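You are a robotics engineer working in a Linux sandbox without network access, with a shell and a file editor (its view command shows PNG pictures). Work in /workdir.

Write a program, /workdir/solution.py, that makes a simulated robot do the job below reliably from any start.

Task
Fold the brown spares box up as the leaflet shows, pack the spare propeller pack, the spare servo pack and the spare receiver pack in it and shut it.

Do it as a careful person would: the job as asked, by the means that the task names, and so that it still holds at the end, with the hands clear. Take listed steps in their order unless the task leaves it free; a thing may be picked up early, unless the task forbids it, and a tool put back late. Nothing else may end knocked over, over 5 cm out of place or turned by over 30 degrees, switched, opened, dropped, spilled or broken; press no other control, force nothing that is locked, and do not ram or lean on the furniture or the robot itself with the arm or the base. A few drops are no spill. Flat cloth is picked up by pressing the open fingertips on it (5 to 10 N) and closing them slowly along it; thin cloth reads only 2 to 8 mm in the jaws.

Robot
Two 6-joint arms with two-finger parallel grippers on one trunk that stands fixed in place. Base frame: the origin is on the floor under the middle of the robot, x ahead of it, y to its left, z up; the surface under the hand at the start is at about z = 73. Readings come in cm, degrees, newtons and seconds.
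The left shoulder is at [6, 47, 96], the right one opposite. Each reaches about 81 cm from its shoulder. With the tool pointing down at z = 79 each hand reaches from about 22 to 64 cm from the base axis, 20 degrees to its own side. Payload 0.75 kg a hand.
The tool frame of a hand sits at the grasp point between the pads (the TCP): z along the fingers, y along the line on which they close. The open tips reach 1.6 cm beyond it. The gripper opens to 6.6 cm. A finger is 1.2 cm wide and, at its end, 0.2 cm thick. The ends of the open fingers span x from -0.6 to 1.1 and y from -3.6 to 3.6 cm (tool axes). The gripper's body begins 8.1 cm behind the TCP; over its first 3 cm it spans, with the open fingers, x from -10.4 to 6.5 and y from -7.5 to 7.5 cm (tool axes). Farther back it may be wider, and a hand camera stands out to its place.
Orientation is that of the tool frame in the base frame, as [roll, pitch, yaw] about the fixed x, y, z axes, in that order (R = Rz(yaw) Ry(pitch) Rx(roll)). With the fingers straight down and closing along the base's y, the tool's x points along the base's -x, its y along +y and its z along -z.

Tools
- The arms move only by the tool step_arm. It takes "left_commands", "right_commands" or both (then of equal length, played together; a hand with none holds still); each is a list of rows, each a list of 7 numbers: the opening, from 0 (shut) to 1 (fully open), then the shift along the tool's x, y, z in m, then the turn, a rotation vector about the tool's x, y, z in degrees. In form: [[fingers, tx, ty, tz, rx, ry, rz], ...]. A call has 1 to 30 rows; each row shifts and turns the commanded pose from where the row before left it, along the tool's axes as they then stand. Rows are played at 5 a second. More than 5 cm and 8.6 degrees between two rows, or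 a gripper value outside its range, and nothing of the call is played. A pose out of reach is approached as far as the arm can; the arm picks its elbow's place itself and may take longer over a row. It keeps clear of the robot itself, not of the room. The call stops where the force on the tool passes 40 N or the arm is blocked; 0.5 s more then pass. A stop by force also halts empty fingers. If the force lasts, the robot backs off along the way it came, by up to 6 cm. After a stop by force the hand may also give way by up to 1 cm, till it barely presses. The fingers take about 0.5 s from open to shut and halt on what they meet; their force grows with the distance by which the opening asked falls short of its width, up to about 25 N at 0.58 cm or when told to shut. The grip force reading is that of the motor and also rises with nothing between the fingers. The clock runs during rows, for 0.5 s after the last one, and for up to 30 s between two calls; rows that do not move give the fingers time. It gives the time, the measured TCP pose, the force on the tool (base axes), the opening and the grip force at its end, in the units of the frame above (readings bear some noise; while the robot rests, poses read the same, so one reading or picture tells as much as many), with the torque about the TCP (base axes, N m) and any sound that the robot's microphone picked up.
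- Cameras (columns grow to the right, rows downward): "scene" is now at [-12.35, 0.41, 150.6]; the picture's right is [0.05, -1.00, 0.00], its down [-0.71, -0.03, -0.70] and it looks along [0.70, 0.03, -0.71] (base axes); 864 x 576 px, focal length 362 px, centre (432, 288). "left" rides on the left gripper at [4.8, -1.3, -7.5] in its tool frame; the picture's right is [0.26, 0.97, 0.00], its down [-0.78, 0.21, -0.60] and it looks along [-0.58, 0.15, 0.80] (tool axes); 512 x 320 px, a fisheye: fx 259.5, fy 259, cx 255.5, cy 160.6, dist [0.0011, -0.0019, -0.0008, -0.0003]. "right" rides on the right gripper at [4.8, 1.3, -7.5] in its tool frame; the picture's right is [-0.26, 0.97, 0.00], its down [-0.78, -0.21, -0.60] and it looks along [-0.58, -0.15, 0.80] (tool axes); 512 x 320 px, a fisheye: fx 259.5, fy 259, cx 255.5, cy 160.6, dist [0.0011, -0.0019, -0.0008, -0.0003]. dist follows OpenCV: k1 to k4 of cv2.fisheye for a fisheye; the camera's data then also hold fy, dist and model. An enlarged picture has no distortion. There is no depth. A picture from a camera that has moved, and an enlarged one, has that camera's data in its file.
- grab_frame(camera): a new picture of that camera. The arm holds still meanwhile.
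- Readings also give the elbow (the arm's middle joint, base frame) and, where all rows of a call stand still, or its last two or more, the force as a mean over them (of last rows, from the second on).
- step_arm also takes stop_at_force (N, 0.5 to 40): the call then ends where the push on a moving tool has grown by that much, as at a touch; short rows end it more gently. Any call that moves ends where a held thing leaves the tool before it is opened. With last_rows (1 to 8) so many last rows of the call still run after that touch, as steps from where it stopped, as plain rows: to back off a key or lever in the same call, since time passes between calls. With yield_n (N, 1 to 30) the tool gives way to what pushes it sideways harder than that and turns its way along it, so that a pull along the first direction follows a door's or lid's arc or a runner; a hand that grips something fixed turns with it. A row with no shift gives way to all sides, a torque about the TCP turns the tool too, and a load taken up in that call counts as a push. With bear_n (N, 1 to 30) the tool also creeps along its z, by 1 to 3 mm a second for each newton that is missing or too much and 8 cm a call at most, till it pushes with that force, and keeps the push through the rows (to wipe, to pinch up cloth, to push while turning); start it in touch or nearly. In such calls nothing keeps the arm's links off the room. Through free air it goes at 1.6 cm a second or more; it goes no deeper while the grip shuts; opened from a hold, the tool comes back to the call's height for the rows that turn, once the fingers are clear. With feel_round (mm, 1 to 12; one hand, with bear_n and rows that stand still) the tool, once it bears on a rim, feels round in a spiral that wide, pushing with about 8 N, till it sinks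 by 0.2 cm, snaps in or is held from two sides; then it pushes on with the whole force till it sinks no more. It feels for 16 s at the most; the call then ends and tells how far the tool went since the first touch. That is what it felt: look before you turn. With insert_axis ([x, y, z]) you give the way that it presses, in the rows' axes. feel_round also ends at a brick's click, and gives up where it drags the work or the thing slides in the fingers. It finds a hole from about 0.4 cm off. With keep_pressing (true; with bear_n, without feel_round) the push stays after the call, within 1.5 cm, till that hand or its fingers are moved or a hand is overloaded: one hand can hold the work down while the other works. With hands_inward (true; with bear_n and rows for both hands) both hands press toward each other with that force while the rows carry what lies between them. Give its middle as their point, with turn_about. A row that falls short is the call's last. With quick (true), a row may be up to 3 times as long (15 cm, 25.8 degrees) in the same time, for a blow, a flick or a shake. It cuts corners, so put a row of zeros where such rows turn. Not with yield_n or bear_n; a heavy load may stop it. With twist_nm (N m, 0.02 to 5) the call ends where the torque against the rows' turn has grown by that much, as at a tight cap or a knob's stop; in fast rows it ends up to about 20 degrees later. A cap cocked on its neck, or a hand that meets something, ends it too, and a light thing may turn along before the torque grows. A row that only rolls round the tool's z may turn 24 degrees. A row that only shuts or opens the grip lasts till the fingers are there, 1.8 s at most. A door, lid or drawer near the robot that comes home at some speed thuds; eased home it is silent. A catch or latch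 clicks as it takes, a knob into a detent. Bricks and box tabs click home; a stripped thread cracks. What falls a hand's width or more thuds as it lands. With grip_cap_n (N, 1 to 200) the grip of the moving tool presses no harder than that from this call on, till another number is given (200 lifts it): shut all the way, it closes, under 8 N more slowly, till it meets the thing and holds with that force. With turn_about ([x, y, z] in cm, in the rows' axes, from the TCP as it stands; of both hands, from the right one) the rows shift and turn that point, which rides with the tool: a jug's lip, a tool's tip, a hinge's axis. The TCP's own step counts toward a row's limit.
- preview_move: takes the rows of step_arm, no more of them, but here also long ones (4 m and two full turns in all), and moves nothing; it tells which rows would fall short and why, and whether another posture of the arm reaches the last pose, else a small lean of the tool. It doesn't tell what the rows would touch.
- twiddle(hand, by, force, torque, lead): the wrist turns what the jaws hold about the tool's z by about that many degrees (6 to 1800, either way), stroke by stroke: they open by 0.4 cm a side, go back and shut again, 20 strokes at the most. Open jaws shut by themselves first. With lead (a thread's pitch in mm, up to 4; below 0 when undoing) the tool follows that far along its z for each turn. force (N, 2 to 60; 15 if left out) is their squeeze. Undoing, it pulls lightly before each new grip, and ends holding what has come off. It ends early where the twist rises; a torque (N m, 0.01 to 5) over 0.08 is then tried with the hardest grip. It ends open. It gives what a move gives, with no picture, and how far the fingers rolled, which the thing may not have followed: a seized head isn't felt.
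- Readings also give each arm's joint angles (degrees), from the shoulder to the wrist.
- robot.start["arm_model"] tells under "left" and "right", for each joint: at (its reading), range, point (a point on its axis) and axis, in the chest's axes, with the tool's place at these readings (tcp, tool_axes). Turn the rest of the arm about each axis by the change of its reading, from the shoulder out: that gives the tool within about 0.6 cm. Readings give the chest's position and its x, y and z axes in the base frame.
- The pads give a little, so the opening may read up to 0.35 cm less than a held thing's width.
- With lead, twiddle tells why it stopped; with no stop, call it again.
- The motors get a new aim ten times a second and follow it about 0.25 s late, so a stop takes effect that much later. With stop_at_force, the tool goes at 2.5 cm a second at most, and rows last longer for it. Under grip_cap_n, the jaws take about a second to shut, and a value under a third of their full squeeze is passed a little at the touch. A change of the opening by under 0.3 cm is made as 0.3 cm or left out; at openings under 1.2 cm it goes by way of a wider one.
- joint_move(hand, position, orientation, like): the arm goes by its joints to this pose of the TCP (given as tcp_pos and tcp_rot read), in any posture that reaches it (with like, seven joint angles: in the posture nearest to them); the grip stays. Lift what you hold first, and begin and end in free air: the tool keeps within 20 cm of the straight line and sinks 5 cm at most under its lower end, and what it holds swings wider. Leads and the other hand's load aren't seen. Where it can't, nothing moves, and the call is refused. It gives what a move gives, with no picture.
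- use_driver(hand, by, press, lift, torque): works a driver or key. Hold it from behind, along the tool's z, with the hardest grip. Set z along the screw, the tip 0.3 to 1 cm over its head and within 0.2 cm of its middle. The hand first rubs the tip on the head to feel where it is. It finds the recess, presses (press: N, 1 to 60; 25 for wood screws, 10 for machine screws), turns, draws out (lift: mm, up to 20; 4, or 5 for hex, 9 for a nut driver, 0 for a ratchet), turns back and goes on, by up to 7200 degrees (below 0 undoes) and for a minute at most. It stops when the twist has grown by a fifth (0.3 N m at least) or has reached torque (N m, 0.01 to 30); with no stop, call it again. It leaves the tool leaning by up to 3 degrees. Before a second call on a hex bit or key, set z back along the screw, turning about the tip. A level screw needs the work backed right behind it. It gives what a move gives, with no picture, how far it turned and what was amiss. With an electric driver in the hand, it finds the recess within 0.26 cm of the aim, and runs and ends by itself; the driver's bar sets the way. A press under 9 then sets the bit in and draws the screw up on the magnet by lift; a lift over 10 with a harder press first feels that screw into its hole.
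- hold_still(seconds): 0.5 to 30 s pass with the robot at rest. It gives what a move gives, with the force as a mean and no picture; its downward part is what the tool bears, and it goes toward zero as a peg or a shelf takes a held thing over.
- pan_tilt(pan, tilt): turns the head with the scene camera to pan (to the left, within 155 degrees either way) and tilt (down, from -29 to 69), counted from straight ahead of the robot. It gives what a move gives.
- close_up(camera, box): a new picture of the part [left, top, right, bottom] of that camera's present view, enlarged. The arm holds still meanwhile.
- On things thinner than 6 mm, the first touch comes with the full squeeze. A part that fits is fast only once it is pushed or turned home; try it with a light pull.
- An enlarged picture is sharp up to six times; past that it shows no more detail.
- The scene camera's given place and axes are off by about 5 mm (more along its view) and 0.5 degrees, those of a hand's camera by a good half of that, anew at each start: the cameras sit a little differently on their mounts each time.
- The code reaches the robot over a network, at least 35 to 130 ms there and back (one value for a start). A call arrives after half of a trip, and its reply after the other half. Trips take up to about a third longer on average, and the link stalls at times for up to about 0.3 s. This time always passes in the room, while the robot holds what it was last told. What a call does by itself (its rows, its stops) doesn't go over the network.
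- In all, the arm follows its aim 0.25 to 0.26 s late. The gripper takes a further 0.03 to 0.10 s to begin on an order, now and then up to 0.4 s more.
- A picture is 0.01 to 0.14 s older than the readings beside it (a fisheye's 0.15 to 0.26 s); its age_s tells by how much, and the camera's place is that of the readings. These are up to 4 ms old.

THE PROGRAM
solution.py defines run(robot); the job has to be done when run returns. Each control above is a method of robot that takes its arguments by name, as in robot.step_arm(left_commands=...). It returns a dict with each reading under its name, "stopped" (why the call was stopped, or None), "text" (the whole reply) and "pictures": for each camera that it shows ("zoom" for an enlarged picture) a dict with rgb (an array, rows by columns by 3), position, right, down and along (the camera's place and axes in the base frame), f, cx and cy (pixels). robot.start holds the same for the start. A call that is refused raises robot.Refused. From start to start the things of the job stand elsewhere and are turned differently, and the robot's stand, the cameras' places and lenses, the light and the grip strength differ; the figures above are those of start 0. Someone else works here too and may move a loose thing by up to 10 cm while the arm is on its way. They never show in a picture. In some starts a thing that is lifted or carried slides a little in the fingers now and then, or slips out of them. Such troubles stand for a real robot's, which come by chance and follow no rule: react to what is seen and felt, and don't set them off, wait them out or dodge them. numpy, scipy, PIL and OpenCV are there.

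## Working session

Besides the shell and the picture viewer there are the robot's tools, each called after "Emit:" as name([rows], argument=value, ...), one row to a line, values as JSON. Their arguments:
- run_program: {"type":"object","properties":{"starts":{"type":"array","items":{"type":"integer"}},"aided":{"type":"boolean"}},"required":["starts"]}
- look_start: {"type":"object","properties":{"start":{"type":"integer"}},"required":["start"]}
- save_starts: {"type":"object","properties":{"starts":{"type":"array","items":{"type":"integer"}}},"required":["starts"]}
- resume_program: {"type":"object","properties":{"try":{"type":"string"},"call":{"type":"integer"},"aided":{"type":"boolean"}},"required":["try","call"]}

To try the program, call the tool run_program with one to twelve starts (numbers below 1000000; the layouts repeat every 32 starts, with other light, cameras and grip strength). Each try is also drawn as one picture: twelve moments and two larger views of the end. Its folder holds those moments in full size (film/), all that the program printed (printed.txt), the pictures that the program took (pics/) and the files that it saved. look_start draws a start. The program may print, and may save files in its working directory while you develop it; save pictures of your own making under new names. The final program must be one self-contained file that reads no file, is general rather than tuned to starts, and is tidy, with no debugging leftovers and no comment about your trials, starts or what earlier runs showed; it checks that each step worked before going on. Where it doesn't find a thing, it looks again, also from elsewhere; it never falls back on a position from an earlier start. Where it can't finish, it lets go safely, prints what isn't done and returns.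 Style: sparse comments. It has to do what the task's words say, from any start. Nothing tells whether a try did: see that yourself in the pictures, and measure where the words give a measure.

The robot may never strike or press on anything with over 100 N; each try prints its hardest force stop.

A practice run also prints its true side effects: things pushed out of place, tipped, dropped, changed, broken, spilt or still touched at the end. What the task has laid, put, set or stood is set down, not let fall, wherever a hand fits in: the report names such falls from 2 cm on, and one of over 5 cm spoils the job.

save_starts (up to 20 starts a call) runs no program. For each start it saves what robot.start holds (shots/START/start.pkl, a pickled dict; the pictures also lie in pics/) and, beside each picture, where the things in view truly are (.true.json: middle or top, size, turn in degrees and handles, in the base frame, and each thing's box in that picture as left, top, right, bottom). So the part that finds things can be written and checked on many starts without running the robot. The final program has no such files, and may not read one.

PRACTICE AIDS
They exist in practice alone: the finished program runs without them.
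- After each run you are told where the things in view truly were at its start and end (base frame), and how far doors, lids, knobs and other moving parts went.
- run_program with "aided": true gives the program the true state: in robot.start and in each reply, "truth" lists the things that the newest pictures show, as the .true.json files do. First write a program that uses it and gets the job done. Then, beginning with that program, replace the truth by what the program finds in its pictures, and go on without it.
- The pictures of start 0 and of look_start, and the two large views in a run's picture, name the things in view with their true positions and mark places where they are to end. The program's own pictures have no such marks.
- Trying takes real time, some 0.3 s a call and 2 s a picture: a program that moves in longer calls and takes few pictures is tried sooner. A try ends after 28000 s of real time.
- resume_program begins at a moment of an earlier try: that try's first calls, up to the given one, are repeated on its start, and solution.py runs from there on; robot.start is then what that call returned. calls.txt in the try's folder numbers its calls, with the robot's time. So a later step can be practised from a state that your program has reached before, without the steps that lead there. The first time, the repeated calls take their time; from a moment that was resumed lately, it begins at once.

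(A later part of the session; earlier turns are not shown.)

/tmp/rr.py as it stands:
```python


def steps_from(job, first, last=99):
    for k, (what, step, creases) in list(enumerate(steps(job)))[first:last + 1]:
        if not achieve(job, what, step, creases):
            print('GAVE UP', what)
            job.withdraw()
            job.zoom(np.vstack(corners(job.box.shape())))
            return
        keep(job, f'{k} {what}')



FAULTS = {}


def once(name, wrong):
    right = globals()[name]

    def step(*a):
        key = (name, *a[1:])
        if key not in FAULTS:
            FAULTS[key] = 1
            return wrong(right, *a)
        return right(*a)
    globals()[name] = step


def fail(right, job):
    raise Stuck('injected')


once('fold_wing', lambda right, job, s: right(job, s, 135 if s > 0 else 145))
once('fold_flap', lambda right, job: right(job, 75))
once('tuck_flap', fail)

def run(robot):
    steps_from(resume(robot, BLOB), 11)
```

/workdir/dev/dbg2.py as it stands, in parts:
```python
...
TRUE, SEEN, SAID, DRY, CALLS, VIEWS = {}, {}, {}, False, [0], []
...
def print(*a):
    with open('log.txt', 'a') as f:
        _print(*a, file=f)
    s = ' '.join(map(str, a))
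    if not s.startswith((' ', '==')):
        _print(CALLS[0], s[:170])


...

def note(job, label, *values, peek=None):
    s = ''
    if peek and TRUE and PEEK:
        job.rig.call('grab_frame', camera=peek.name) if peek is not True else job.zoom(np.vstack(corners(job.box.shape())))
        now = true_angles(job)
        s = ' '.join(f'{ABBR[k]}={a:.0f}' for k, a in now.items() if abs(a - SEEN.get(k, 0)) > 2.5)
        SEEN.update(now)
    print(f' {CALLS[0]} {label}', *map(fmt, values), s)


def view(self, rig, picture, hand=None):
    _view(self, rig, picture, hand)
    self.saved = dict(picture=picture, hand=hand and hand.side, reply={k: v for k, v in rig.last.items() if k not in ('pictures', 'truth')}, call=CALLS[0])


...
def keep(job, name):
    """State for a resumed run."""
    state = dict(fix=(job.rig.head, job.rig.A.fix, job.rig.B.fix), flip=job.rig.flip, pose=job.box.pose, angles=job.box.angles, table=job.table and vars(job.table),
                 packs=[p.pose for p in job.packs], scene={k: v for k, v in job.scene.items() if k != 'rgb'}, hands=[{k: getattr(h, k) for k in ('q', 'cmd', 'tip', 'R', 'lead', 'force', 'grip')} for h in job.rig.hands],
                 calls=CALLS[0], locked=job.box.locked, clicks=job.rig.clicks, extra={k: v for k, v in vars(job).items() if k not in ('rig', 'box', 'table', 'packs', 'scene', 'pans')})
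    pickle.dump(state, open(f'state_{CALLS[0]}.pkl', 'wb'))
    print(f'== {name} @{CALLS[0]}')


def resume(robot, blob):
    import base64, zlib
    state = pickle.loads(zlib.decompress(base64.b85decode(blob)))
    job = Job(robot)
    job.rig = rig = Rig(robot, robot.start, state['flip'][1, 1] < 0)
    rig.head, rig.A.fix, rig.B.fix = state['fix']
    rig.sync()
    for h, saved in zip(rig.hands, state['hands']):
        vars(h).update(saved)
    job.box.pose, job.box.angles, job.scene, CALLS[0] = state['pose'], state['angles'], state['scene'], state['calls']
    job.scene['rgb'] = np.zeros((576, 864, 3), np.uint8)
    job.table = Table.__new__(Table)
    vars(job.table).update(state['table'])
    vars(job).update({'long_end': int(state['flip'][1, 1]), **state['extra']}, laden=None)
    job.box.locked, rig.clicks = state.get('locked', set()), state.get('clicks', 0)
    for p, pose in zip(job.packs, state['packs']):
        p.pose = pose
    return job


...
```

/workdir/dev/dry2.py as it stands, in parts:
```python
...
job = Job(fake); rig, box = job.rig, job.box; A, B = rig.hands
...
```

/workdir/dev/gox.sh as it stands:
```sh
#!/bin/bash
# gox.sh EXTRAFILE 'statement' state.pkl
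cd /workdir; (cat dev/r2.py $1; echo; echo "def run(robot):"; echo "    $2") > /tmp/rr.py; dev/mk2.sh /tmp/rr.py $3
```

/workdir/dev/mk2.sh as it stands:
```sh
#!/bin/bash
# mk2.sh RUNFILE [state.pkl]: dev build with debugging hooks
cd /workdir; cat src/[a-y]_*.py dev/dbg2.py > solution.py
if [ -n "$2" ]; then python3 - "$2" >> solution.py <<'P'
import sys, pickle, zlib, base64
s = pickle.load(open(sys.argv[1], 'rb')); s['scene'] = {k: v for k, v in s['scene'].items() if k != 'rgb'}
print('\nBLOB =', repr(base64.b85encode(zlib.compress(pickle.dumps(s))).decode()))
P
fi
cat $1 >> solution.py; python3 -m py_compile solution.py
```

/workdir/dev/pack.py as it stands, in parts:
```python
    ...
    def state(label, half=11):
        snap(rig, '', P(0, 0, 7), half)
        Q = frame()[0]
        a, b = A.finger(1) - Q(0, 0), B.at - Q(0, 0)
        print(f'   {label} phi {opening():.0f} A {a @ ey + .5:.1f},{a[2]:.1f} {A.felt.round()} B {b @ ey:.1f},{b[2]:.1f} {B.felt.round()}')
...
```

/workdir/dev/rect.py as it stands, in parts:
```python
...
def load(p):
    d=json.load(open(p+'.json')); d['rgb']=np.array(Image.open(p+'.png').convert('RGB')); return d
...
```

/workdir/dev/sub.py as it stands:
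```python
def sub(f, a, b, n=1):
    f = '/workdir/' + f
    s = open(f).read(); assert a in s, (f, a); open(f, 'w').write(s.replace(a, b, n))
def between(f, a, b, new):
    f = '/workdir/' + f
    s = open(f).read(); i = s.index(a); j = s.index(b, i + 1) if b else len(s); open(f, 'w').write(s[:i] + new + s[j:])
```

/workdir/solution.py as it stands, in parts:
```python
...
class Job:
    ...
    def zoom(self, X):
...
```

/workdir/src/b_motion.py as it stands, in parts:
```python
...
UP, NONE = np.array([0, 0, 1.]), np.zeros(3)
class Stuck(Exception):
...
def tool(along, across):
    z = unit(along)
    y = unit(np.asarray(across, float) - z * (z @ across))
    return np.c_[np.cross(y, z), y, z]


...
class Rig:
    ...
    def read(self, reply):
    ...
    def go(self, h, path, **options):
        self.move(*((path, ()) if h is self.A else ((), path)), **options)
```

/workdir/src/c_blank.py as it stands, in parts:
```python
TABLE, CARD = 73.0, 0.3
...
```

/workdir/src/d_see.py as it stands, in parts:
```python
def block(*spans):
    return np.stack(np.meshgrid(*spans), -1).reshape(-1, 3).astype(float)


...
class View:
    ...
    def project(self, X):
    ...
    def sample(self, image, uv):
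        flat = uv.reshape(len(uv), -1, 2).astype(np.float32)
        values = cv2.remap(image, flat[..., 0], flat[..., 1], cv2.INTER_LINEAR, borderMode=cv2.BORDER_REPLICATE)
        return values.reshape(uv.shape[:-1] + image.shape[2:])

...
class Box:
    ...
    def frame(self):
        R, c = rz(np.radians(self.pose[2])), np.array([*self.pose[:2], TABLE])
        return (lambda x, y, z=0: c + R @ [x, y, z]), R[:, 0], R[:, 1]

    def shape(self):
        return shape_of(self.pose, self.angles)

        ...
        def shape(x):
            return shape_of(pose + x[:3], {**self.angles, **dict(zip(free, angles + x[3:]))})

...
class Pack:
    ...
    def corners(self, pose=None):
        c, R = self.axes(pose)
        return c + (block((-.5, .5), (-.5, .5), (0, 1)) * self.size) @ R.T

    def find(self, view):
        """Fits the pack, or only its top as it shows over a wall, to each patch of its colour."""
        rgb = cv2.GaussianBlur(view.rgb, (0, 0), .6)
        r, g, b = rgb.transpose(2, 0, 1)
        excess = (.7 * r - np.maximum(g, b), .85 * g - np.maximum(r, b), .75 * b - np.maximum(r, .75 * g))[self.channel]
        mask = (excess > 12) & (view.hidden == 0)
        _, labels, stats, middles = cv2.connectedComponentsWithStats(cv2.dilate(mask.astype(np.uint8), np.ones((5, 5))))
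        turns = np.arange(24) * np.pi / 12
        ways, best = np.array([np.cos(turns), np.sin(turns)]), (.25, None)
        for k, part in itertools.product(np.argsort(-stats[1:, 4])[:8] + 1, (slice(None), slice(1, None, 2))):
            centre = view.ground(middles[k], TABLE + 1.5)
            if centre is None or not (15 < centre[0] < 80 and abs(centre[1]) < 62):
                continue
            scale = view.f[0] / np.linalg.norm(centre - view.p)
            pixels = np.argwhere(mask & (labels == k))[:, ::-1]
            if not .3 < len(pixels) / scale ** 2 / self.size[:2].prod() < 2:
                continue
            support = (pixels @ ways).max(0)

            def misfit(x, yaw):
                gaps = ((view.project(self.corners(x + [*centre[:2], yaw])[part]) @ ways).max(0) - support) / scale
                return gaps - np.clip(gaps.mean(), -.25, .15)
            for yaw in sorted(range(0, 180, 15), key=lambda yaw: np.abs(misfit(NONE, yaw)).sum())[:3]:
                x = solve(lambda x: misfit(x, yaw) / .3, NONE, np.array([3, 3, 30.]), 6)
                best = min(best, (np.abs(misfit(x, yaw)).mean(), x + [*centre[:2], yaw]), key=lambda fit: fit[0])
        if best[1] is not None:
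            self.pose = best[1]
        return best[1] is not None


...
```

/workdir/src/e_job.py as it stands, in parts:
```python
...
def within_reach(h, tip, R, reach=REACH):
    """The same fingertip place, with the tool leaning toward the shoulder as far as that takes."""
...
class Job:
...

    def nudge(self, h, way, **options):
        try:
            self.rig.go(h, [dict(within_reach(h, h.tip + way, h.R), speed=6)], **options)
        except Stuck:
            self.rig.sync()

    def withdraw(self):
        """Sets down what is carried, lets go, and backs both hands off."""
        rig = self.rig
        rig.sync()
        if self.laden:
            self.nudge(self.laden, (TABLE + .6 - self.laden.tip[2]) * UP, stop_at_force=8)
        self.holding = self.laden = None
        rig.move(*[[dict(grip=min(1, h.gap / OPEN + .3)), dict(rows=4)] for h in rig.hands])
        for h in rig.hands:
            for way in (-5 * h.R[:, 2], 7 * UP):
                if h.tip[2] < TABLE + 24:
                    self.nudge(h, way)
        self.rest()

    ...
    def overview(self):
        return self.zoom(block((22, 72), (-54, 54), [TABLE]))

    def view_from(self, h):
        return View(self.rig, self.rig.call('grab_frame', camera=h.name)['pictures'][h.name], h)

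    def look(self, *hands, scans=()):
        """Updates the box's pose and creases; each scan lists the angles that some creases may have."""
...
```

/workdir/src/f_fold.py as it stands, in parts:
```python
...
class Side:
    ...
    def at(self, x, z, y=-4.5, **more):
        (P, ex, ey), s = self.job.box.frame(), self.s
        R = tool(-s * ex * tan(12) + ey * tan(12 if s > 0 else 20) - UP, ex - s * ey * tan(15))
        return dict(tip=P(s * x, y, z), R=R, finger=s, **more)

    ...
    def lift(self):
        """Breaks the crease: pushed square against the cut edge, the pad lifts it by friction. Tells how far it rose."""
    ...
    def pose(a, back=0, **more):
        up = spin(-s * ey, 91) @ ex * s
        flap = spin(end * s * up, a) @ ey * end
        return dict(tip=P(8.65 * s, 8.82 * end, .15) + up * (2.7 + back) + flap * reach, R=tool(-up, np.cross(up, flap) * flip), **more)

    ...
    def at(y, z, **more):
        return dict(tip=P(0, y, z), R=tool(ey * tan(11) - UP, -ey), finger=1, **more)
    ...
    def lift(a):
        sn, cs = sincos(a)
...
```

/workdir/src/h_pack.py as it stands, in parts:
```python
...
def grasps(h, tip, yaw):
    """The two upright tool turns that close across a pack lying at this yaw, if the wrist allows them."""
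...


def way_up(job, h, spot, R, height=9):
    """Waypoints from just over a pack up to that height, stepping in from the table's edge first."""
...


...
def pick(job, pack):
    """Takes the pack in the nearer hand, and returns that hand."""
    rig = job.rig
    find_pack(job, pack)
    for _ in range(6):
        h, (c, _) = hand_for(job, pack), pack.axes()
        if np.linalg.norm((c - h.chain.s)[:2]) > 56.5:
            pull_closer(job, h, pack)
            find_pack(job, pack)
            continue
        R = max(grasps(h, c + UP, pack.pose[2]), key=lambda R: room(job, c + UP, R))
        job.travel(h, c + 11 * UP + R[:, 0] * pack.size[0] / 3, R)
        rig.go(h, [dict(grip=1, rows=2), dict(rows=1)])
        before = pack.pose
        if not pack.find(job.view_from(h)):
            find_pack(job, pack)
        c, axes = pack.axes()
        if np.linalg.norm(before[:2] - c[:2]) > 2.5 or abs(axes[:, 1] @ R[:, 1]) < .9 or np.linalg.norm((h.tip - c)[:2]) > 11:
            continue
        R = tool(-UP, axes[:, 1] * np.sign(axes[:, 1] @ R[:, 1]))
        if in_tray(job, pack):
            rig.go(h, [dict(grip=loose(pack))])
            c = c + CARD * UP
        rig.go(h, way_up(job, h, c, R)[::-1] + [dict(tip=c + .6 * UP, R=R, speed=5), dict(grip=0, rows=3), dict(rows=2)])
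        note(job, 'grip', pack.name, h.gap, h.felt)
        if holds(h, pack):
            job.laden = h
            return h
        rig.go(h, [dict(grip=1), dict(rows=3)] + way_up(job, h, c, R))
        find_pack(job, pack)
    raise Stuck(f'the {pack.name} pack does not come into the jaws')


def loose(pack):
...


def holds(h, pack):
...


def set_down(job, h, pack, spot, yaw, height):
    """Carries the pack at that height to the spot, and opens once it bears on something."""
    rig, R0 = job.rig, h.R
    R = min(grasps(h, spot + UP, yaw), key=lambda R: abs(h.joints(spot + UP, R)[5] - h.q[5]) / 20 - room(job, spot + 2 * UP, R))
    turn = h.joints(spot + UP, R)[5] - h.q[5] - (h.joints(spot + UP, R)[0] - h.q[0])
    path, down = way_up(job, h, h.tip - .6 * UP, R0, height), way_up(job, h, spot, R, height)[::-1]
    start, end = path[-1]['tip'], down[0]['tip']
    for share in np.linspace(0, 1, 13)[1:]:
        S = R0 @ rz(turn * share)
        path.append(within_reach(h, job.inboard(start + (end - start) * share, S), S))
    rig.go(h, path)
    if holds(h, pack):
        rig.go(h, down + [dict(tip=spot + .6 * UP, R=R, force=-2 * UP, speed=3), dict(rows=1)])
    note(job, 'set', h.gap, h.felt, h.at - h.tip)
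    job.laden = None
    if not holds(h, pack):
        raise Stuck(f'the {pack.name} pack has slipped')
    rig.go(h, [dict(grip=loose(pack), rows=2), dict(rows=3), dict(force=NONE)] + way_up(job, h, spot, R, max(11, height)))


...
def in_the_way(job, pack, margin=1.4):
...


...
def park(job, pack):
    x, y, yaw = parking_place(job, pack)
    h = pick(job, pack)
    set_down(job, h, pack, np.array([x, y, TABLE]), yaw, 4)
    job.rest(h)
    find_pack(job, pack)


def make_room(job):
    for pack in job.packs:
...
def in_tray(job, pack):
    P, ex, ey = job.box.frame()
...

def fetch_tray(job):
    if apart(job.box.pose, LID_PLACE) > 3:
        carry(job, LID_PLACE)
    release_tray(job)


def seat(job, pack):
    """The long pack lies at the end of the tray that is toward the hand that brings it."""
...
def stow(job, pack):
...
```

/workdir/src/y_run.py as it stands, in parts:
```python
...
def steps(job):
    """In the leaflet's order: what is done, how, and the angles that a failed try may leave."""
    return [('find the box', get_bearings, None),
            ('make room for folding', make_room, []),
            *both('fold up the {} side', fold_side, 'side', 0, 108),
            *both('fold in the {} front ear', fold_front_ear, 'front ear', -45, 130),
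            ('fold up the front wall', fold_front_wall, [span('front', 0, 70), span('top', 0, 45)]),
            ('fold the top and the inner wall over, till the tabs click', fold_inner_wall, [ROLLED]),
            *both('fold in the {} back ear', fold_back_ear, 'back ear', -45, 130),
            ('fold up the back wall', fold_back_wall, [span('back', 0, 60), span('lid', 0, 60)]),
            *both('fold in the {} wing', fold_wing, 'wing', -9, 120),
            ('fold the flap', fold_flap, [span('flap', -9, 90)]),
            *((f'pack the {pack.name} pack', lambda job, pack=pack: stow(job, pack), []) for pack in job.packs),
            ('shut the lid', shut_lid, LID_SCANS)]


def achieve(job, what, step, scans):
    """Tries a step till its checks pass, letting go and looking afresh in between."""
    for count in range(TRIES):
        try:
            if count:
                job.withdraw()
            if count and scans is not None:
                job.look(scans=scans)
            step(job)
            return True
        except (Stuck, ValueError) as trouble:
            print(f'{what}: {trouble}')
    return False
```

```bash
cd /workdir && cp solution.py bak/sol_092.py; ls runs/092_start90 runs/092_start90/film; sed -n '66,100p' runs/092_start90/calls.txt | tr '\n' ';'; ls runs/092_start90/pics | grep png | sed -n '18,50p' | tr '\n' ' '; python3 - <<'P'
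from PIL import Image
import glob
ims=[]
for s in (94,95,65,76,92,90,85,78):
    z=sorted(glob.glob(f'/workdir/runs/092_start{s}/pics/*zoom.png'))
    ims.append(Image.open(z[-1]).convert('RGB').resize((400,267)))
m=Image.new('RGB',(1600,534))
for i,im in enumerate(ims): m.paste(im,(i%4*400,i//4*267))
m.save('/tmp/m.png')
P
```

```text
runs/092_start90:
calls.txt
film
film.png
pics
printed.txt
solution.py

runs/092_start90/film:
00_0s.png
01_36s.png
02_73s.png
03_98s.png
04_141s.png
05_202s.png
06_288s.png
07_396s.png
08_560s.png
09_663s.png
10_782s.png
11_886s.png
66 91.9 s close_up;67 92.7 s close_up;68 93.0 s close_up;69 93.3 s close_up;70 93.5 s close_up;71 93.9 s close_up;72 95.2 s joint_move;73 96.8 s step_arm;74 98.0 s step_arm;75 98.1 s grab_frame;76 102.7 s step_arm;77 104.7 s step_arm;78 106.3 s step_arm;79 108.2 s step_arm;80 109.7 s joint_move;81 109.8 s close_up;82 110.2 s close_up;83 110.5 s close_up;84 110.8 s close_up;85 111.0 s close_up;86 111.4 s close_up;87 113.3 s joint_move;88 115.0 s step_arm;89 116.2 s step_arm;90 116.3 s grab_frame;91 121.5 s step_arm;92 125.3 s step_arm;93 127.6 s step_arm;94 131.2 s step_arm;95 132.9 s joint_move;96 133.1 s close_up;97 135.3 s joint_move;98 137.4 s joint_move;99 137.6 s close_up;100 137.8 s grab_frame;051_right.png 054_right.png 058_right.png 062_right.png 066_right.png 069_right.png 073_right.png 077_right.png 079_zoom.png 081_zoom.png 082_zoom.png 083_zoom.png 084_zoom.png 085_zoom.png 090_right.png 097_zoom.png 098_zoom.png 100_zoom.png 101_zoom.png 102_zoom.png 103_zoom.png 108_left.png 116_zoom.png 119_zoom.png 120_right.png 121_left.png 126_zoom.png 130_zoom.png 131_left.png 132_right.png 146_zoom.png 147_left.png 170_zoom.png 
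```

View /tmp/m.png

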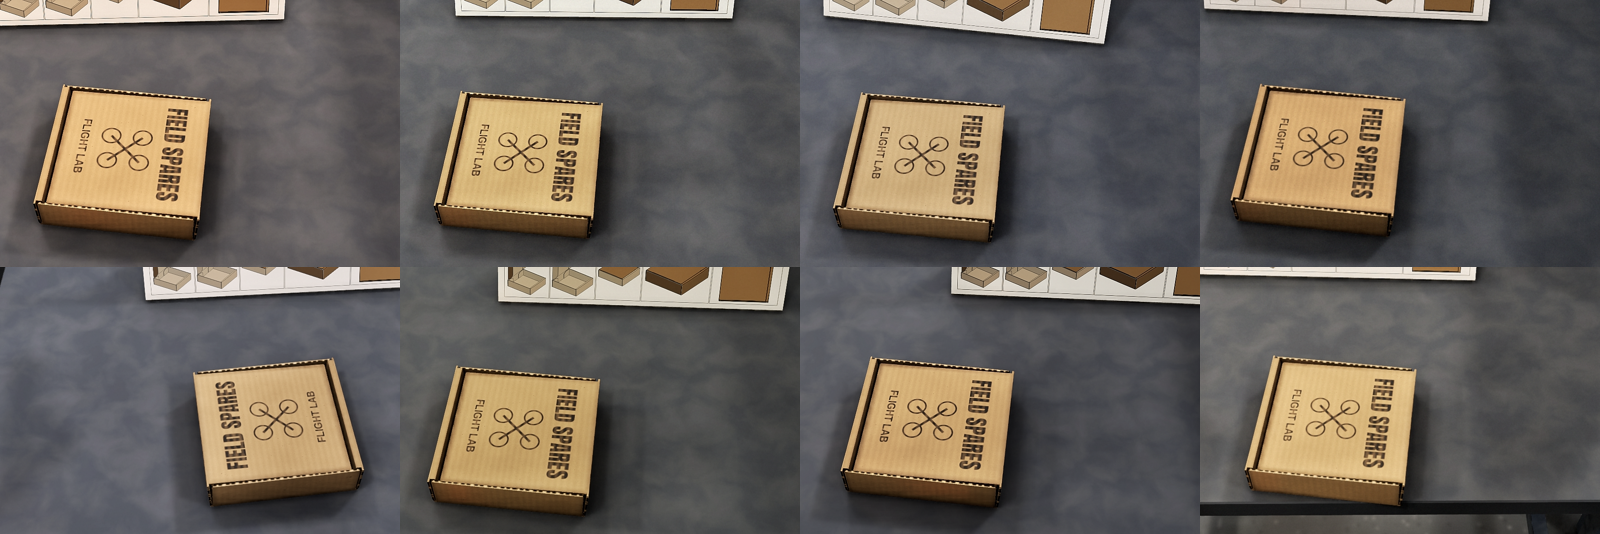

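```bash
cd /workdir && python3 - <<'P'
from PIL import Image
import json
d='/workdir/runs/092_start90/'
ims=[Image.open(d+p).convert('RGB') for p in ('pics/085_zoom.png','pics/090_right.png','film/03_98s.png','pics/097_zoom.png')]
m=Image.new('RGB',(1400,934))
for i,im in enumerate(ims): m.paste(im.resize((700,467)),(i%2*700,i//2*467))
m.save('/tmp/m.png')
print(json.load(open(d+'pics/090_right.json')))
P
```

```text
{'position': [23.43, -37.96, 93.36], 'right': [0.1846, 0.9828, 0.0048], 'down': [0.7884, -0.151, 0.5964], 'along': [0.5868, -0.1064, -0.8026], 'f': 259.5, 'cx': 255.5, 'cy': 160.6, 'fy': 259.0, 'dist': [0.0011, -0.0019, -0.0008, -0.0003], 'model': 'fisheye', 'age_s': 0.186}
```

View /tmp/m.png

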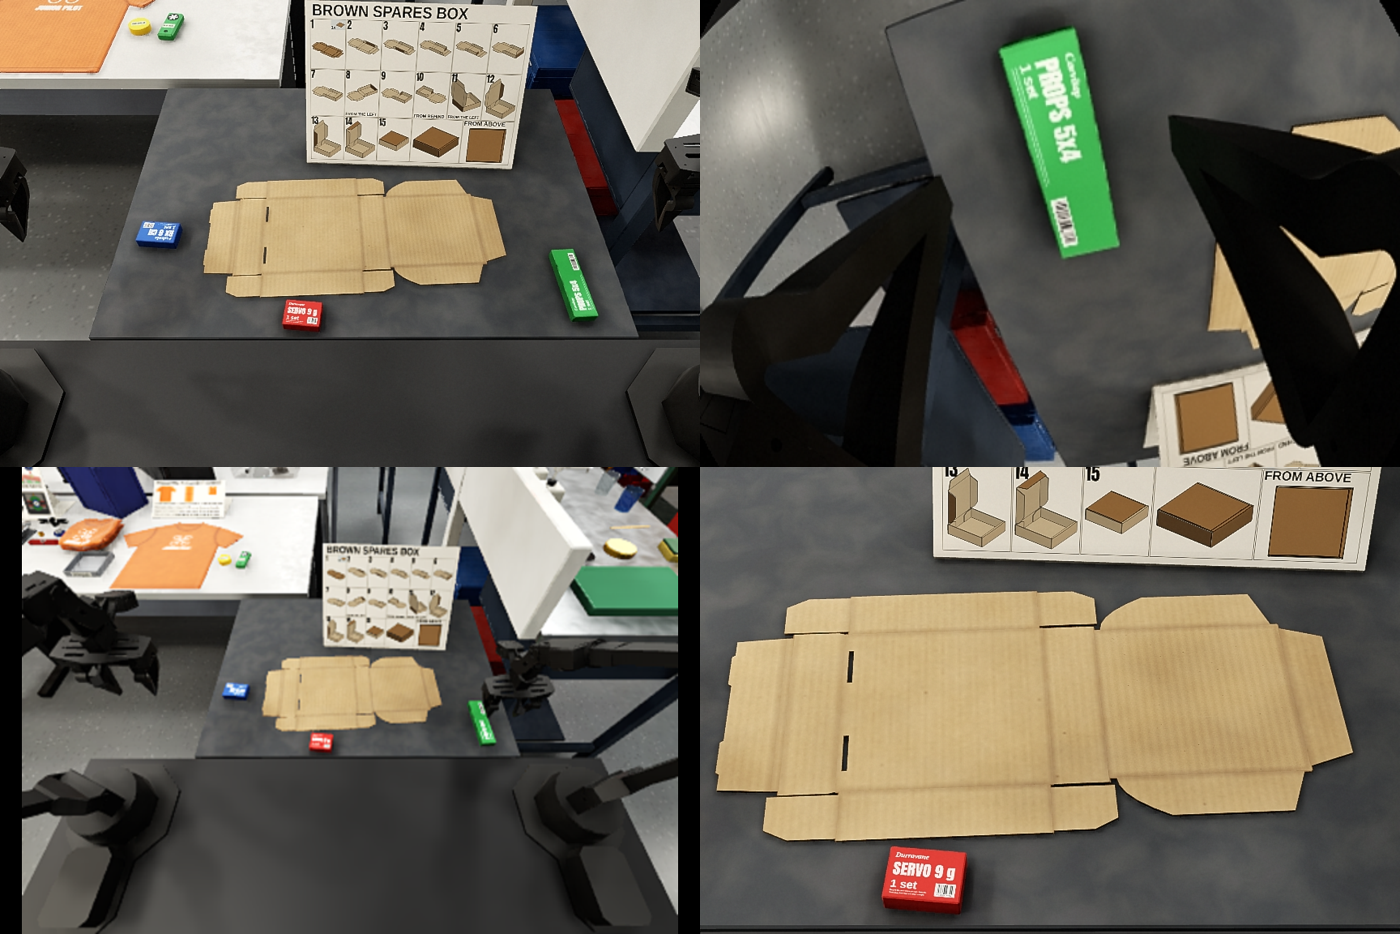

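```bash
cd /workdir && python3 - <<'P'
from PIL import Image
import json
d='/workdir/runs/092_start90/'
ims=[Image.open(d+p).convert('RGB') for p in ('pics/085_zoom.png','pics/100_zoom.png')]
m=Image.new('RGB',(1400,467))
for i,im in enumerate(ims): m.paste(im.resize((700,467)),(i%2*700,i//2*467))
m.save('/tmp/m.png')
P
cat > solution.py <<'P'
def run(robot):
    r = robot.start
    print('\n'.join(l[:200] for l in r['text'].splitlines() if 'left' not in l[:5])[:1500])
    for cam in ('right', 'scene'):
        r = robot.grab_frame(camera=cam)
    print([(x['name'], x['centre'], x['yaw'], x['tilt']) for x in r['truth'] if 'pack' in x['name']])
    robot.close_up(camera='scene', box=[520, 250, 780, 430])
P
```

```text
(no output)
```

View /tmp/m.png

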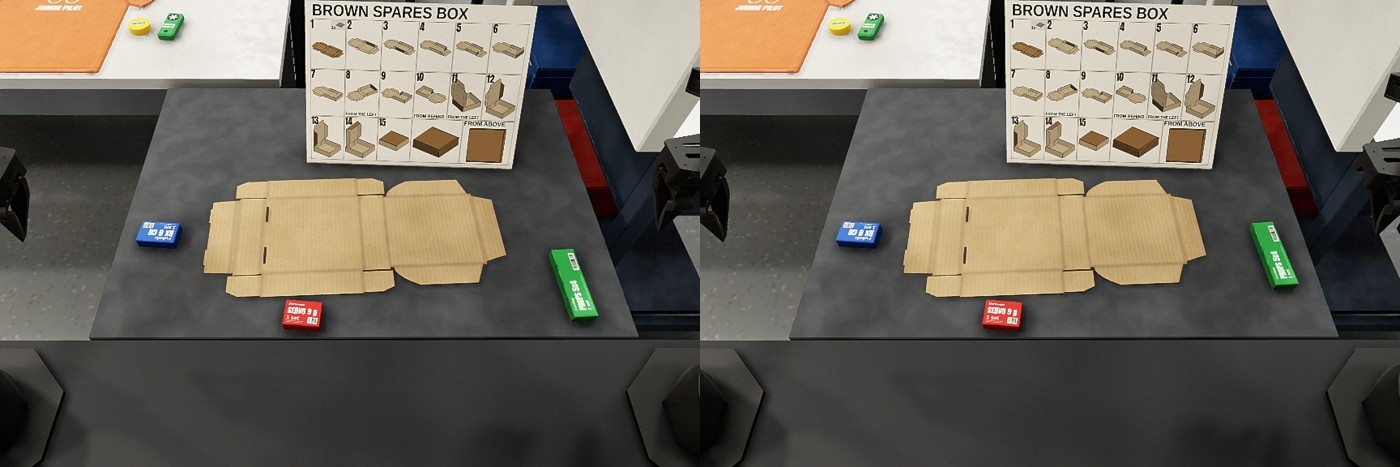

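Emit:
resume_program(try="092_start90", call=76, aided=true)

```text
start 90: the program ran to its end; ended at 103 s after 3 calls; force stops 1, the hardest at 42 N; side effects: spares props is still touched; picture: runs/093_start90/film.png
truly, at the start (base frame, cm): brown spares box middle [44.3, 6.5, 73.1], turned -178.0 degrees; spare propeller pack middle [32.7, -38.9, 73.9], turned 3.0 degrees; brown spares box inside top [44.3, 6.3, 73.3], turned -178.0 degrees; spare servo pack middle [26.6, 7.2, 74.0], turned -95.0 degrees; spare receiver pack middle [43.2, 34.4, 74.0], turned 86.0 degrees; brown spares box right front ear middle [32.8, 17.7, 73.1], turned to -0.0 degrees (shut 90.0, open 0.0); brown spares box front wall middle [43.8, 18.0, 73.1], turned to -0.0 degrees (shut 90.0, open 0.0); brown spares box wall top middle [43.7, 20.7, 73.1], turned to -0.0 degrees (shut 90.0, open 0.0); brown spares box right lid wing middle [35.2, -16.8, 73.1], turned to 0.0 degrees (shut 90.0, open 0.0); brown spares box inner wall middle [43.5, 23.3, 73.1], turned to 0.0 degrees (shut 90.0, open 0.0); brown spares box lid middle [45.2, -16.0, 73.1], turned to 0.0 degrees (shut 90.0, open 0.0); brown spares box right side middle [33.3, 6.0, 73.1], turned to 0.0 degrees (shut 90.0, open 0.0); brown spares box right back ear middle [33.8, -5.5, 73.1], turned to 0.0 degrees (shut 90.0, open 0.0); brown spares box lid flap middle [45.7, -26.6, 73.1], turned to 0.0 degrees (shut 90.0, open 0.0); brown spares box back wall middle [44.8, -5.0, 73.1], turned to -0.0 degrees (shut 90.0, open 0.0); brown spares box left front ear middle [54.8, 18.7, 73.1], turned to -0.0 degrees (shut 90.0, open 0.0)
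truly, at the end (base frame, cm): brown spares box middle [44.3, 6.5, 73.1], turned -178.0 degrees; spare propeller pack middle [38.8, -40.4, 73.9], turned 4.0 degrees; brown spares box inside top [44.3, 6.3, 73.3], turned -178.0 degrees; spare servo pack middle [26.6, 7.2, 74.0], turned -95.0 degrees; spare receiver pack middle [43.2, 34.4, 74.0], turned 86.0 degrees; brown spares box lid flap middle [45.7, -26.6, 73.1], turned to 0.0 degrees (shut 90.0, open 0.0); brown spares box right lid wing middle [35.2, -16.8, 73.1], turned to 0.0 degrees (shut 90.0, open 0.0); brown spares box lid middle [45.2, -16.0, 73.1], turned to 0.0 degrees (shut 90.0, open 0.0); brown spares box left lid wing middle [55.3, -15.9, 73.1], turned to 0.0 degrees (shut 90.0, open 0.0); brown spares box right back ear middle [33.8, -5.5, 73.1], turned to 0.0 degrees (shut 90.0, open 0.0); brown spares box back wall middle [44.8, -5.0, 73.1], turned to -0.0 degrees (shut 90.0, open 0.0); brown spares box right front ear middle [32.8, 17.7, 73.1], turned to -0.0 degrees (shut 90.0, open 0.0); brown spares box inner wall middle [43.5, 23.3, 73.1], turned to 0.0 degrees (shut 90.0, open 0.0); brown spares box left back ear middle [55.7, -4.5, 73.1], turned to 0.0 degrees (shut 90.0, open 0.0); brown spares box wall top middle [43.7, 20.7, 73.1], turned to -0.0 degrees (shut 90.0, open 0.0); brown spares box front wall middle [43.8, 18.0, 73.1], turned to -0.0 degrees (shut 90.0, open 0.0)
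truly, parts that move: brown spares box right front ear turns from 90 (shut) to 0 (open) degrees: -0 at the start, -0 to -0 on the way, -0 at the end; brown spares box front wall turns from 90 (shut) to 0 (open) degrees: -0 at the start, -0 to -0 on the way, -0 at the end; brown spares box wall top turns from 90 (shut) to 0 (open) degrees: -0 at the start, -0 to -0 on the way, -0 at the end; brown spares box right lid wing turns from 90 (shut) to 0 (open) degrees: 0 at the start, 0 to 0 on the way, 0 at the end; brown spares box inner wall turns from 90 (shut) to 0 (open) degrees: 0 at the start, 0 to 0 on the way, 0 at the end; brown spares box lid turns from 90 (shut) to 0 (open) degrees: 0 at the start, 0 to 0 on the way, 0 at the end; brown spares box right side turns from 90 (shut) to 0 (open) degrees: 0 at the start, 0 to 0 on the way, 0 at the end; brown spares box right back ear turns from 90 (shut) to 0 (open) degrees: 0 at the start, 0 to 0 on the way, 0 at the end
time_s: 102.7
right_tcp_pos: [33.4, -39.58, 76.38]
right_tcp_rot: [179.9, 0.9, -176.8]
right_wrist_force: [-1.3, 1.3, 6.8]
right_mean force: [-3.97, -7.55, 34.58]
right_moment: [0.02, -0.03, 0.01]
right_finger_gap: 0.72
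right_gripper_force: 0.1
right_joint angles: [15.2, 16.7, 0.0, 136.0, -0.1, 26.4, 12.1]
right_elbow: [19.8, -43.19, 123.0]
right joints allow a turn about the tool's z of: [160.0, -180.0]
chest position: [-0.02, 0.01, 96.02]
chest axes: [[1.0, 0.0, 0.0001], [0.0, 1.0, -0.0001], [-0.0001, 0.0001, 1.0]]
head pan, tilt: [0.0, 55.0]
stops so far: 1, the hardest at 42 N
stopped in row 16 (right hand): the force on the tool passed its limit at 42 N (the readings are from after the stop); the commanded pose is now the measured one
[('spare propeller pack', [38.8, -40.4, 73.9], 4.0, 0), ('spare servo pack', [26.6, 7.2, 74.0], -95.0, 0), ('spare receiver pack', [43.2, 34.4, 74.0], 86.0, 0)]
```

```bash
cd /workdir && python3 - <<'P'
exec(open('/workdir/dev/sub.py').read())
sub('src/d_see.py', '''    def find(self, view):
        """Fits the pack, or only its top as it shows over a wall, to each patch of its colour."""
        rgb = cv2.GaussianBlur(view.rgb, (0, 0), .6)
        r, g, b = rgb.transpose(2, 0, 1)
        excess = (.7 * r - np.maximum(g, b), .85 * g - np.maximum(r, b), .75 * b - np.maximum(r, .75 * g))[self.channel]
        mask = (excess > 12) & (view.hidden == 0)
''', '''    def colour(self, view):
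        r, g, b = cv2.GaussianBlur(view.rgb, (0, 0), .6).transpose(2, 0, 1)
        return (.7 * r - np.maximum(g, b), .85 * g - np.maximum(r, b), .75 * b - np.maximum(r, .75 * g))[self.channel] > 12

    def offset_in(self, view):
        """How far along the tool's x its middle lies from the fingers that hold it, going by its far end."""
        h, top = view.hand, block(np.arange(-self.size[0] - 1, 2, .1), (-1.2, -.6, 0, .6, 1.2), [.6 - self.size[2]])
        seen = view.sample(self.colour(view).astype(np.float32), view.project(h.at + top @ h.facing.T)) > .5
        return top[seen, 0].min() + self.size[0] / 2 if seen.any() else 0

    def find(self, view):
        """Fits the pack, or only its top as it shows over a wall, to each patch of its colour."""
        mask = self.colour(view) & (view.hidden == 0)
''')
sub('src/e_job.py', '''    def nudge(self, h, way, **options):
        try:
            self.rig.go(h, [dict(within_reach(h, h.tip + way, h.R), speed=6)], **options)
        except Stuck:
''', '''    def feel(self, h, waypoint, **options):
        """A move that may end at a touch."""
        try:
            self.rig.go(h, [waypoint], **options)
        except Stuck:
''')
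sub('src/e_job.py', "            self.nudge(self.laden, (TABLE + .6 - self.laden.tip[2]) * UP, stop_at_force=8)",
    "            self.feel(self.laden, dict(tip=np.r_[self.laden.tip[:2], TABLE + .6]), stop_at_force=8)")
sub('src/e_job.py', "                    self.nudge(h, way)", "                    self.feel(h, dict(within_reach(h, h.tip + way, h.R), speed=6))")
sub('src/h_pack.py', """    for _ in range(6):
        h, (c, _) = hand_for""", """    for attempt in range(6):
        h, (c, _) = hand_for""")
sub('src/h_pack.py', """        if in_tray(job, pack):
            rig.go(h, [dict(grip=loose(pack))])
            c = c + CARD * UP
        rig.go(h, way_up(job, h, c, R)[::-1] + [dict(tip=c + .6 * UP, R=R, speed=5), dict(grip=0, rows=3), dict(rows=2)])
        note(job, 'grip', pack.name, h.gap, h.felt)
        if holds(h, pack):
            job.laden = h
            return h
        rig.go(h, [dict(grip=1), dict(rows=3)] + way_up(job, h, c, R))
""", """        c, grip = (c + CARD * UP, loose(pack)) if in_tray(job, pack) else (c, 1)
        rig.go(h, [dict(grip=grip)] + way_up(job, h, c, R)[::-1])
        job.feel(h, dict(tip=c + .6 * UP, R=R, speed=1.5), stop_at_force=15)
        if h.at[2] < c[2] + 1.4:
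            rig.go(h, [dict(tip=c + .6 * UP, R=R), dict(grip=0, rows=3), dict(rows=2)])
            note(job, 'grip', pack.name, h.gap, h.felt, pack.offset_in(job.view_from(h)), true_offset(job, h, pack))
            if holds(h, pack) and abs(pack.offset_in(job.view_from(h))) < 1.5 + attempt / 2:
                job.laden = h
                return h
        rig.go(h, [dict(grip=grip), dict(rows=3)] + way_up(job, h, c, R))
""")
sub('src/h_pack.py', """    path, down = way_up(job, h, h.tip - .6 * UP, R0, height), way_up(job, h, spot, R, height)[::-1]
    start, end = path[-1]['tip'], down[0]['tip']
""", """    path = way_up(job, h, h.tip - .6 * UP, R0, height)
    start, end = path[-1]['tip'], way_up(job, h, spot, R, height)[-1]['tip']
""")
sub('src/h_pack.py', """        rig.go(h, down + [dict(tip=spot + .6 * UP""", """        spot = spot - R[:, 0] * pack.offset_in(job.view_from(h))
        note(job, 'over', pack.offset_in(job.view_from(h)), true_offset(job, h, pack))
        rig.go(h, way_up(job, h, spot, R, height)[::-1] + [dict(tip=spot + .6 * UP""")
sub('src/h_pack.py', """def fetch_tray(job):""", '''def clear_away(job):
    """Parks any pack that has been put in the way since it was last seen."""
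    for pack in job.packs:
        before = pack.pose[:2]
        if pack.find(job.overview()) and np.linalg.norm(pack.pose[:2] - before) > 2 and in_the_way(job, pack) and not in_tray(job, pack):
            park(job, pack)


def fetch_tray(job):''')
sub('src/y_run.py', """                job.look(scans=scans)
""", """                job.look(scans=scans)
            if count and scans:
                clear_away(job)
""")
sub('dev/dbg2.py', "def note(job", '''def true_offset(job, h, pack):
    t = TRUE.get(f'spare {pack.name} pack')
    return t and [*((job.rig.flip @ t['centre'] - h.at) @ h.facing), t['tilt']]


def note(job''')
sub('dev/dbg2.py', """    for p, pose in zip(job.packs, state['packs']):
        p.pose = pose""", """    for name, pose in zip(state.get('names', ('servo', 'receiver', 'propeller')), state['packs']):
        next(p for p in job.packs if p.name == name).pose = pose""")
sub('dev/dbg2.py', "calls=CALLS[0], locked", "names=[p.name for p in job.packs], calls=CALLS[0], locked")
P
grep -n "nudge" src/*.py dev/dry2.py
cat > dev/x_drop.py <<'P'


_set_down, DONE = set_down, {}
WHERE = {'propeller': (0, 11.5, 0, 13), 'servo': (2, -8.3, 90, 7.2), 'receiver': (-8.0, 0, 0, 7.2)}


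def set_down(job, h, pack, spot, yaw, height):
    if pack.name in DONE or pack.name not in WHERE:
        return _set_down(job, h, pack, spot, yaw, height)
    DONE[pack.name] = 1
    x, y, turn, z = WHERE[pack.name]
    spot = job.box.frame()[0](x, y, 0)
    R = grasps(h, spot + UP, job.box.pose[2] + turn)[0]
    job.rig.go(h, way_up(job, h, h.tip, h.R, 22) + [within_reach(h, spot + 22 * UP, R), within_reach(h, spot + z * UP, R), dict(grip=1), dict(rows=6)])
    job.laden = None
    raise Stuck('injected drop')
P
dev/gox.sh dev/x_drop.py 'steps_from(resume(robot, BLOB), 14)' runs/089_start52/state_410.pkl
```

```text
(no output)
```

Emit:
resume_program(try="089_start52", call=410, aided=true)

```text
start 52: the program ran to its end; ended at 813 s after 67 calls; force stops 0; side effects: spares props was dropped, not set down; spare propeller pack was let fall 13 cm into its place; picture: runs/094_start52/film.png
truly, at the start (base frame, cm): brown spares box middle [44.9, 5.1, 73.1], turned 166.0 degrees; spare propeller pack middle [50.8, -37.9, 73.9], turned -56.0 degrees; brown spares box inside top [44.9, 4.9, 73.3], turned 166.0 degrees; spare servo pack middle [36.5, 27.6, 74.0], turned 153.0 degrees; spare receiver pack middle [64.6, 22.2, 74.0], turned 151.0 degrees; brown spares box right front ear middle [37.1, 19.1, 73.1], turned to -0.0 degrees (shut 90.0, open 0.0); brown spares box front wall middle [47.7, 16.2, 73.1], turned to -0.0 degrees (shut 90.0, open 0.0); brown spares box wall top middle [48.4, 18.9, 73.1], turned to -0.0 degrees (shut 90.0, open 0.0); brown spares box inner wall middle [49.0, 21.4, 73.1], turned to 0.0 degrees (shut 90.0, open 0.0); brown spares box right side middle [34.2, 7.7, 73.1], turned to 0.0 degrees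 (shut 90.0, open 0.0); brown spares box left front ear middle [58.4, 13.8, 73.1], turned to -0.0 degrees (shut 90.0, open 0.0); brown spares box right lid wing middle [29.7, -14.7, 73.1], turned to 0.0 degrees (shut 90.0, open 0.0); brown spares box left side middle [55.6, 2.4, 73.1], turned to 0.0 degrees (shut 90.0, open 0.0); brown spares box lid middle [39.5, -16.8, 73.1], turned to 0.0 degrees (shut 90.0, open 0.0); brown spares box right back ear middle [31.5, -3.4, 73.1], turned to 0.0 degrees (shut 90.0, open 0.0); brown spares box back wall middle [42.2, -6.1, 73.1], turned to -0.0 degrees (shut 90.0, open 0.0)
truly, at the end (base frame, cm): brown spares box middle [37.0, 3.7, 76.2], turned 172.0 degrees; spare propeller pack middle [35.4, -7.4, 74.2], turned -9.0 degrees; brown spares box inside top [37.0, 3.5, 76.3], turned 172.0 degrees; spare servo pack middle [36.6, 30.9, 74.0], turned -180.0 degrees; spare receiver pack middle [64.6, 22.2, 74.0], turned 151.0 degrees; brown spares box lid flap middle [32.4, -27.7, 74.7], turned to 52.5 degrees (shut 90.0, open 0.0); brown spares box right lid wing middle [25.7, -17.2, 75.0], turned to 92.1 degrees (shut 90.0, open 0.0); brown spares box right front ear middle [32.4, 12.0, 81.4], turned to 89.6 degrees (shut 90.0, open 0.0); brown spares box wall top middle [38.0, 10.4, 83.7], turned to 86.9 degrees (shut 90.0, open 0.0); brown spares box lid middle [33.8, -18.0, 73.2], turned to -0.1 degrees (shut 90.0, open 0.0); brown spares box front wall middle [38.1, 11.5, 81.6], turned to 89.4 degrees (shut 90.0, open 0.0); brown spares box inner wall middle [38.0, 10.8, 81.4], turned to 92.2 degrees (shut 90.0, open 0.0); brown spares box left lid wing middle [41.8, -19.5, 75.0], turned to 92.1 degrees (shut 90.0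, open 0.0); brown spares box right side middle [28.3, 4.2, 78.5], turned to 90.0 degrees (shut 90.0, open 0.0)
truly, parts that move: brown spares box right front ear turns from 90 (shut) to 0 (open) degrees: -0 at the start, -0 to 89.7 on the way, 89.6 at the end; brown spares box front wall turns from 90 (shut) to 0 (open) degrees: -0 at the start, -0 to 90.2 on the way, 89.4 at the end; brown spares box wall top turns from 90 (shut) to 0 (open) degrees: -0 at the start, -0 to 87.9 on the way, 86.9 at the end; brown spares box inner wall turns from 90 (shut) to 0 (open) degrees: 0 at the start, 0 to 92.9 on the way, 92.2 at the end; brown spares box right side turns from 90 (shut) to 0 (open) degrees: 0 at the start, 0 to 90.2 on the way, 90 at the end; brown spares box left front ear turns from 90 (shut) to 0 (open) degrees: -0 at the start, -0 to 89.6 on the way, 89.6 at the end; brown spares box right lid wing turns from 90 (shut) to 0 (open) degrees: 0 at the start, 0 to 153.8 on the way, 92.1 at the end; brown spares box left side turns from 90 (shut) to 0 (open) degrees: 0 at the start, 0 to 90.5 on the way, 90.4 at the end
428 pack the propeller pack: injected drop
454 pack the propeller pack: the box is not to be seen
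461 pack the propeller pack: the box is not to be seen
468 pack the propeller pack: the box is not to be seen
475 pack the propeller pack: the box is not to be seen
475 GAVE UP pack the propeller pack
```

```bash
cd /workdir && grep -v "^ [0-9]* look" runs/094_start52/log.txt | cut -c1-170 | head -20; python3 - <<'P'
exec(open('/workdir/dev/sub.py').read())
sub('src/h_pack.py', '''def set_down(job, h, pack, spot, yaw, height):
    """Carries the pack at that height to the spot, and opens once it bears on something."""
    rig, R0 = job.rig, h.R
''', '''def lift(job, h, height):
    job.rig.go(h, way_up(job, h, h.tip * [1, 1, 0] + TABLE * UP, h.R, height))


def set_down(job, h, pack, spot, yaw):
    """Carries the lifted pack level to the spot, and opens once it bears on something."""
    rig, R0, height = job.rig, tool(-UP, h.R[:, 1]), h.tip[2] - TABLE
''')
sub('src/h_pack.py', """    path = way_up(job, h, h.tip - .6 * UP, R0, height)
    start, end = path[-1]['tip'], way_up(job, h, spot, R, height)[-1]['tip']
""", """    path, start, end = [], h.tip, way_up(job, h, spot, R, height)[-1]['tip']
""")
sub('src/h_pack.py', """    set_down(job, h, pack, np.array([x, y, TABLE]), yaw, 4)
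""", """    lift(job, h, 4)
    set_down(job, h, pack, np.array([x, y, TABLE]), yaw)
""")
sub('src/h_pack.py', """    h = pick(job, pack)
    job.look()
    P, _, ey = job.box.frame()
    over_lid = (h.tip - P(0, 0)) @ ey > 9
    set_down(job, h, pack, *seat(job, pack), np.vstack(corners(job.box.shape()))[:, 2].max() - TABLE + 3 if over_lid else 7.2)
""", """    h = pick(job, pack)
    P, _, ey = job.box.frame()
    over_lid = (h.tip - P(0, 0)) @ ey > 9
    lift(job, h, np.vstack(corners(job.box.shape()))[:, 2].max() - TABLE + 3 if over_lid else 7.2)
    job.look()
    set_down(job, h, pack, *seat(job, pack))
""")
sub('src/y_run.py', "stow(job, pack), []) for pack", "stow(job, pack), None) for pack")
sub('dev/x_drop.py', "yaw, height):", "yaw):")
sub('dev/x_drop.py', "spot, yaw, height)", "spot, yaw)")
sub('dev/x_drop.py', "way_up(job, h, h.tip, h.R, 22) +", "[within_reach(h, h.tip * [1, 1, 0] + 95 * UP, h.R)] +")
P
grep -n "def lift\|lift(" src/*.py | cut -c1-120; dev/gox.sh dev/x_drop.py 'steps_from(resume(robot, BLOB), 14)' runs/089_start52/state_410.pkl
```

```text
 415 find propeller head True true 50.8,-38.9,1 z73.9 tilt0 e[0.2 -0.1 -0.6]
 424 grip propeller 3.80 [0.5 0.6 2.7] -0.15 [-0.1 0.2 -0.3 0] 
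pack the propeller pack: injected drop
 434 find propeller head True true 35.5,-7.3,-8 z75.3 tilt28 e[1.3 -0.2 -0.1]
 435 find propeller head True true 35.5,-7.3,-8 z75.3 tilt28 e[1.3 -0.1 -0.1]
 439 find propeller hand True true 35.5,-7.3,-8 z75.3 tilt28 e[-0.4 0 0.9]
 443 grip propeller 3.83 [-1.6 -3.1 2.3] 0.35 [0.6 -0.1 -0.7 0] 
pack the propeller pack: the box is not to be seen
pack the propeller pack: the box is not to be seen
pack the propeller pack: the box is not to be seen
pack the propeller pack: the box is not to be seen
GAVE UP pack the propeller pack
src/f_fold.py:89:    def lift(self):
src/f_fold.py:163:        risen = side.lift()
src/f_fold.py:235:def lift_front(job):
src/f_fold.py:252:    def lift(a):
src/f_fold.py:255:    rig.move([lift(a) for a in (0, 5, 10, 15, 20)] + [dict(rows=1)])
src/g_back.py:105:    def lifted(b, gap):
src/h_pack.py:121:def lift(job, h, height):
src/h_pack.py:183:    lift(job, h, 4)
src/h_pack.py:238:    lift(job, h, np.vstack(corners(job.box.shape()))[:, 2].max() - TABLE + 3 if over_lid else 7.2)
```

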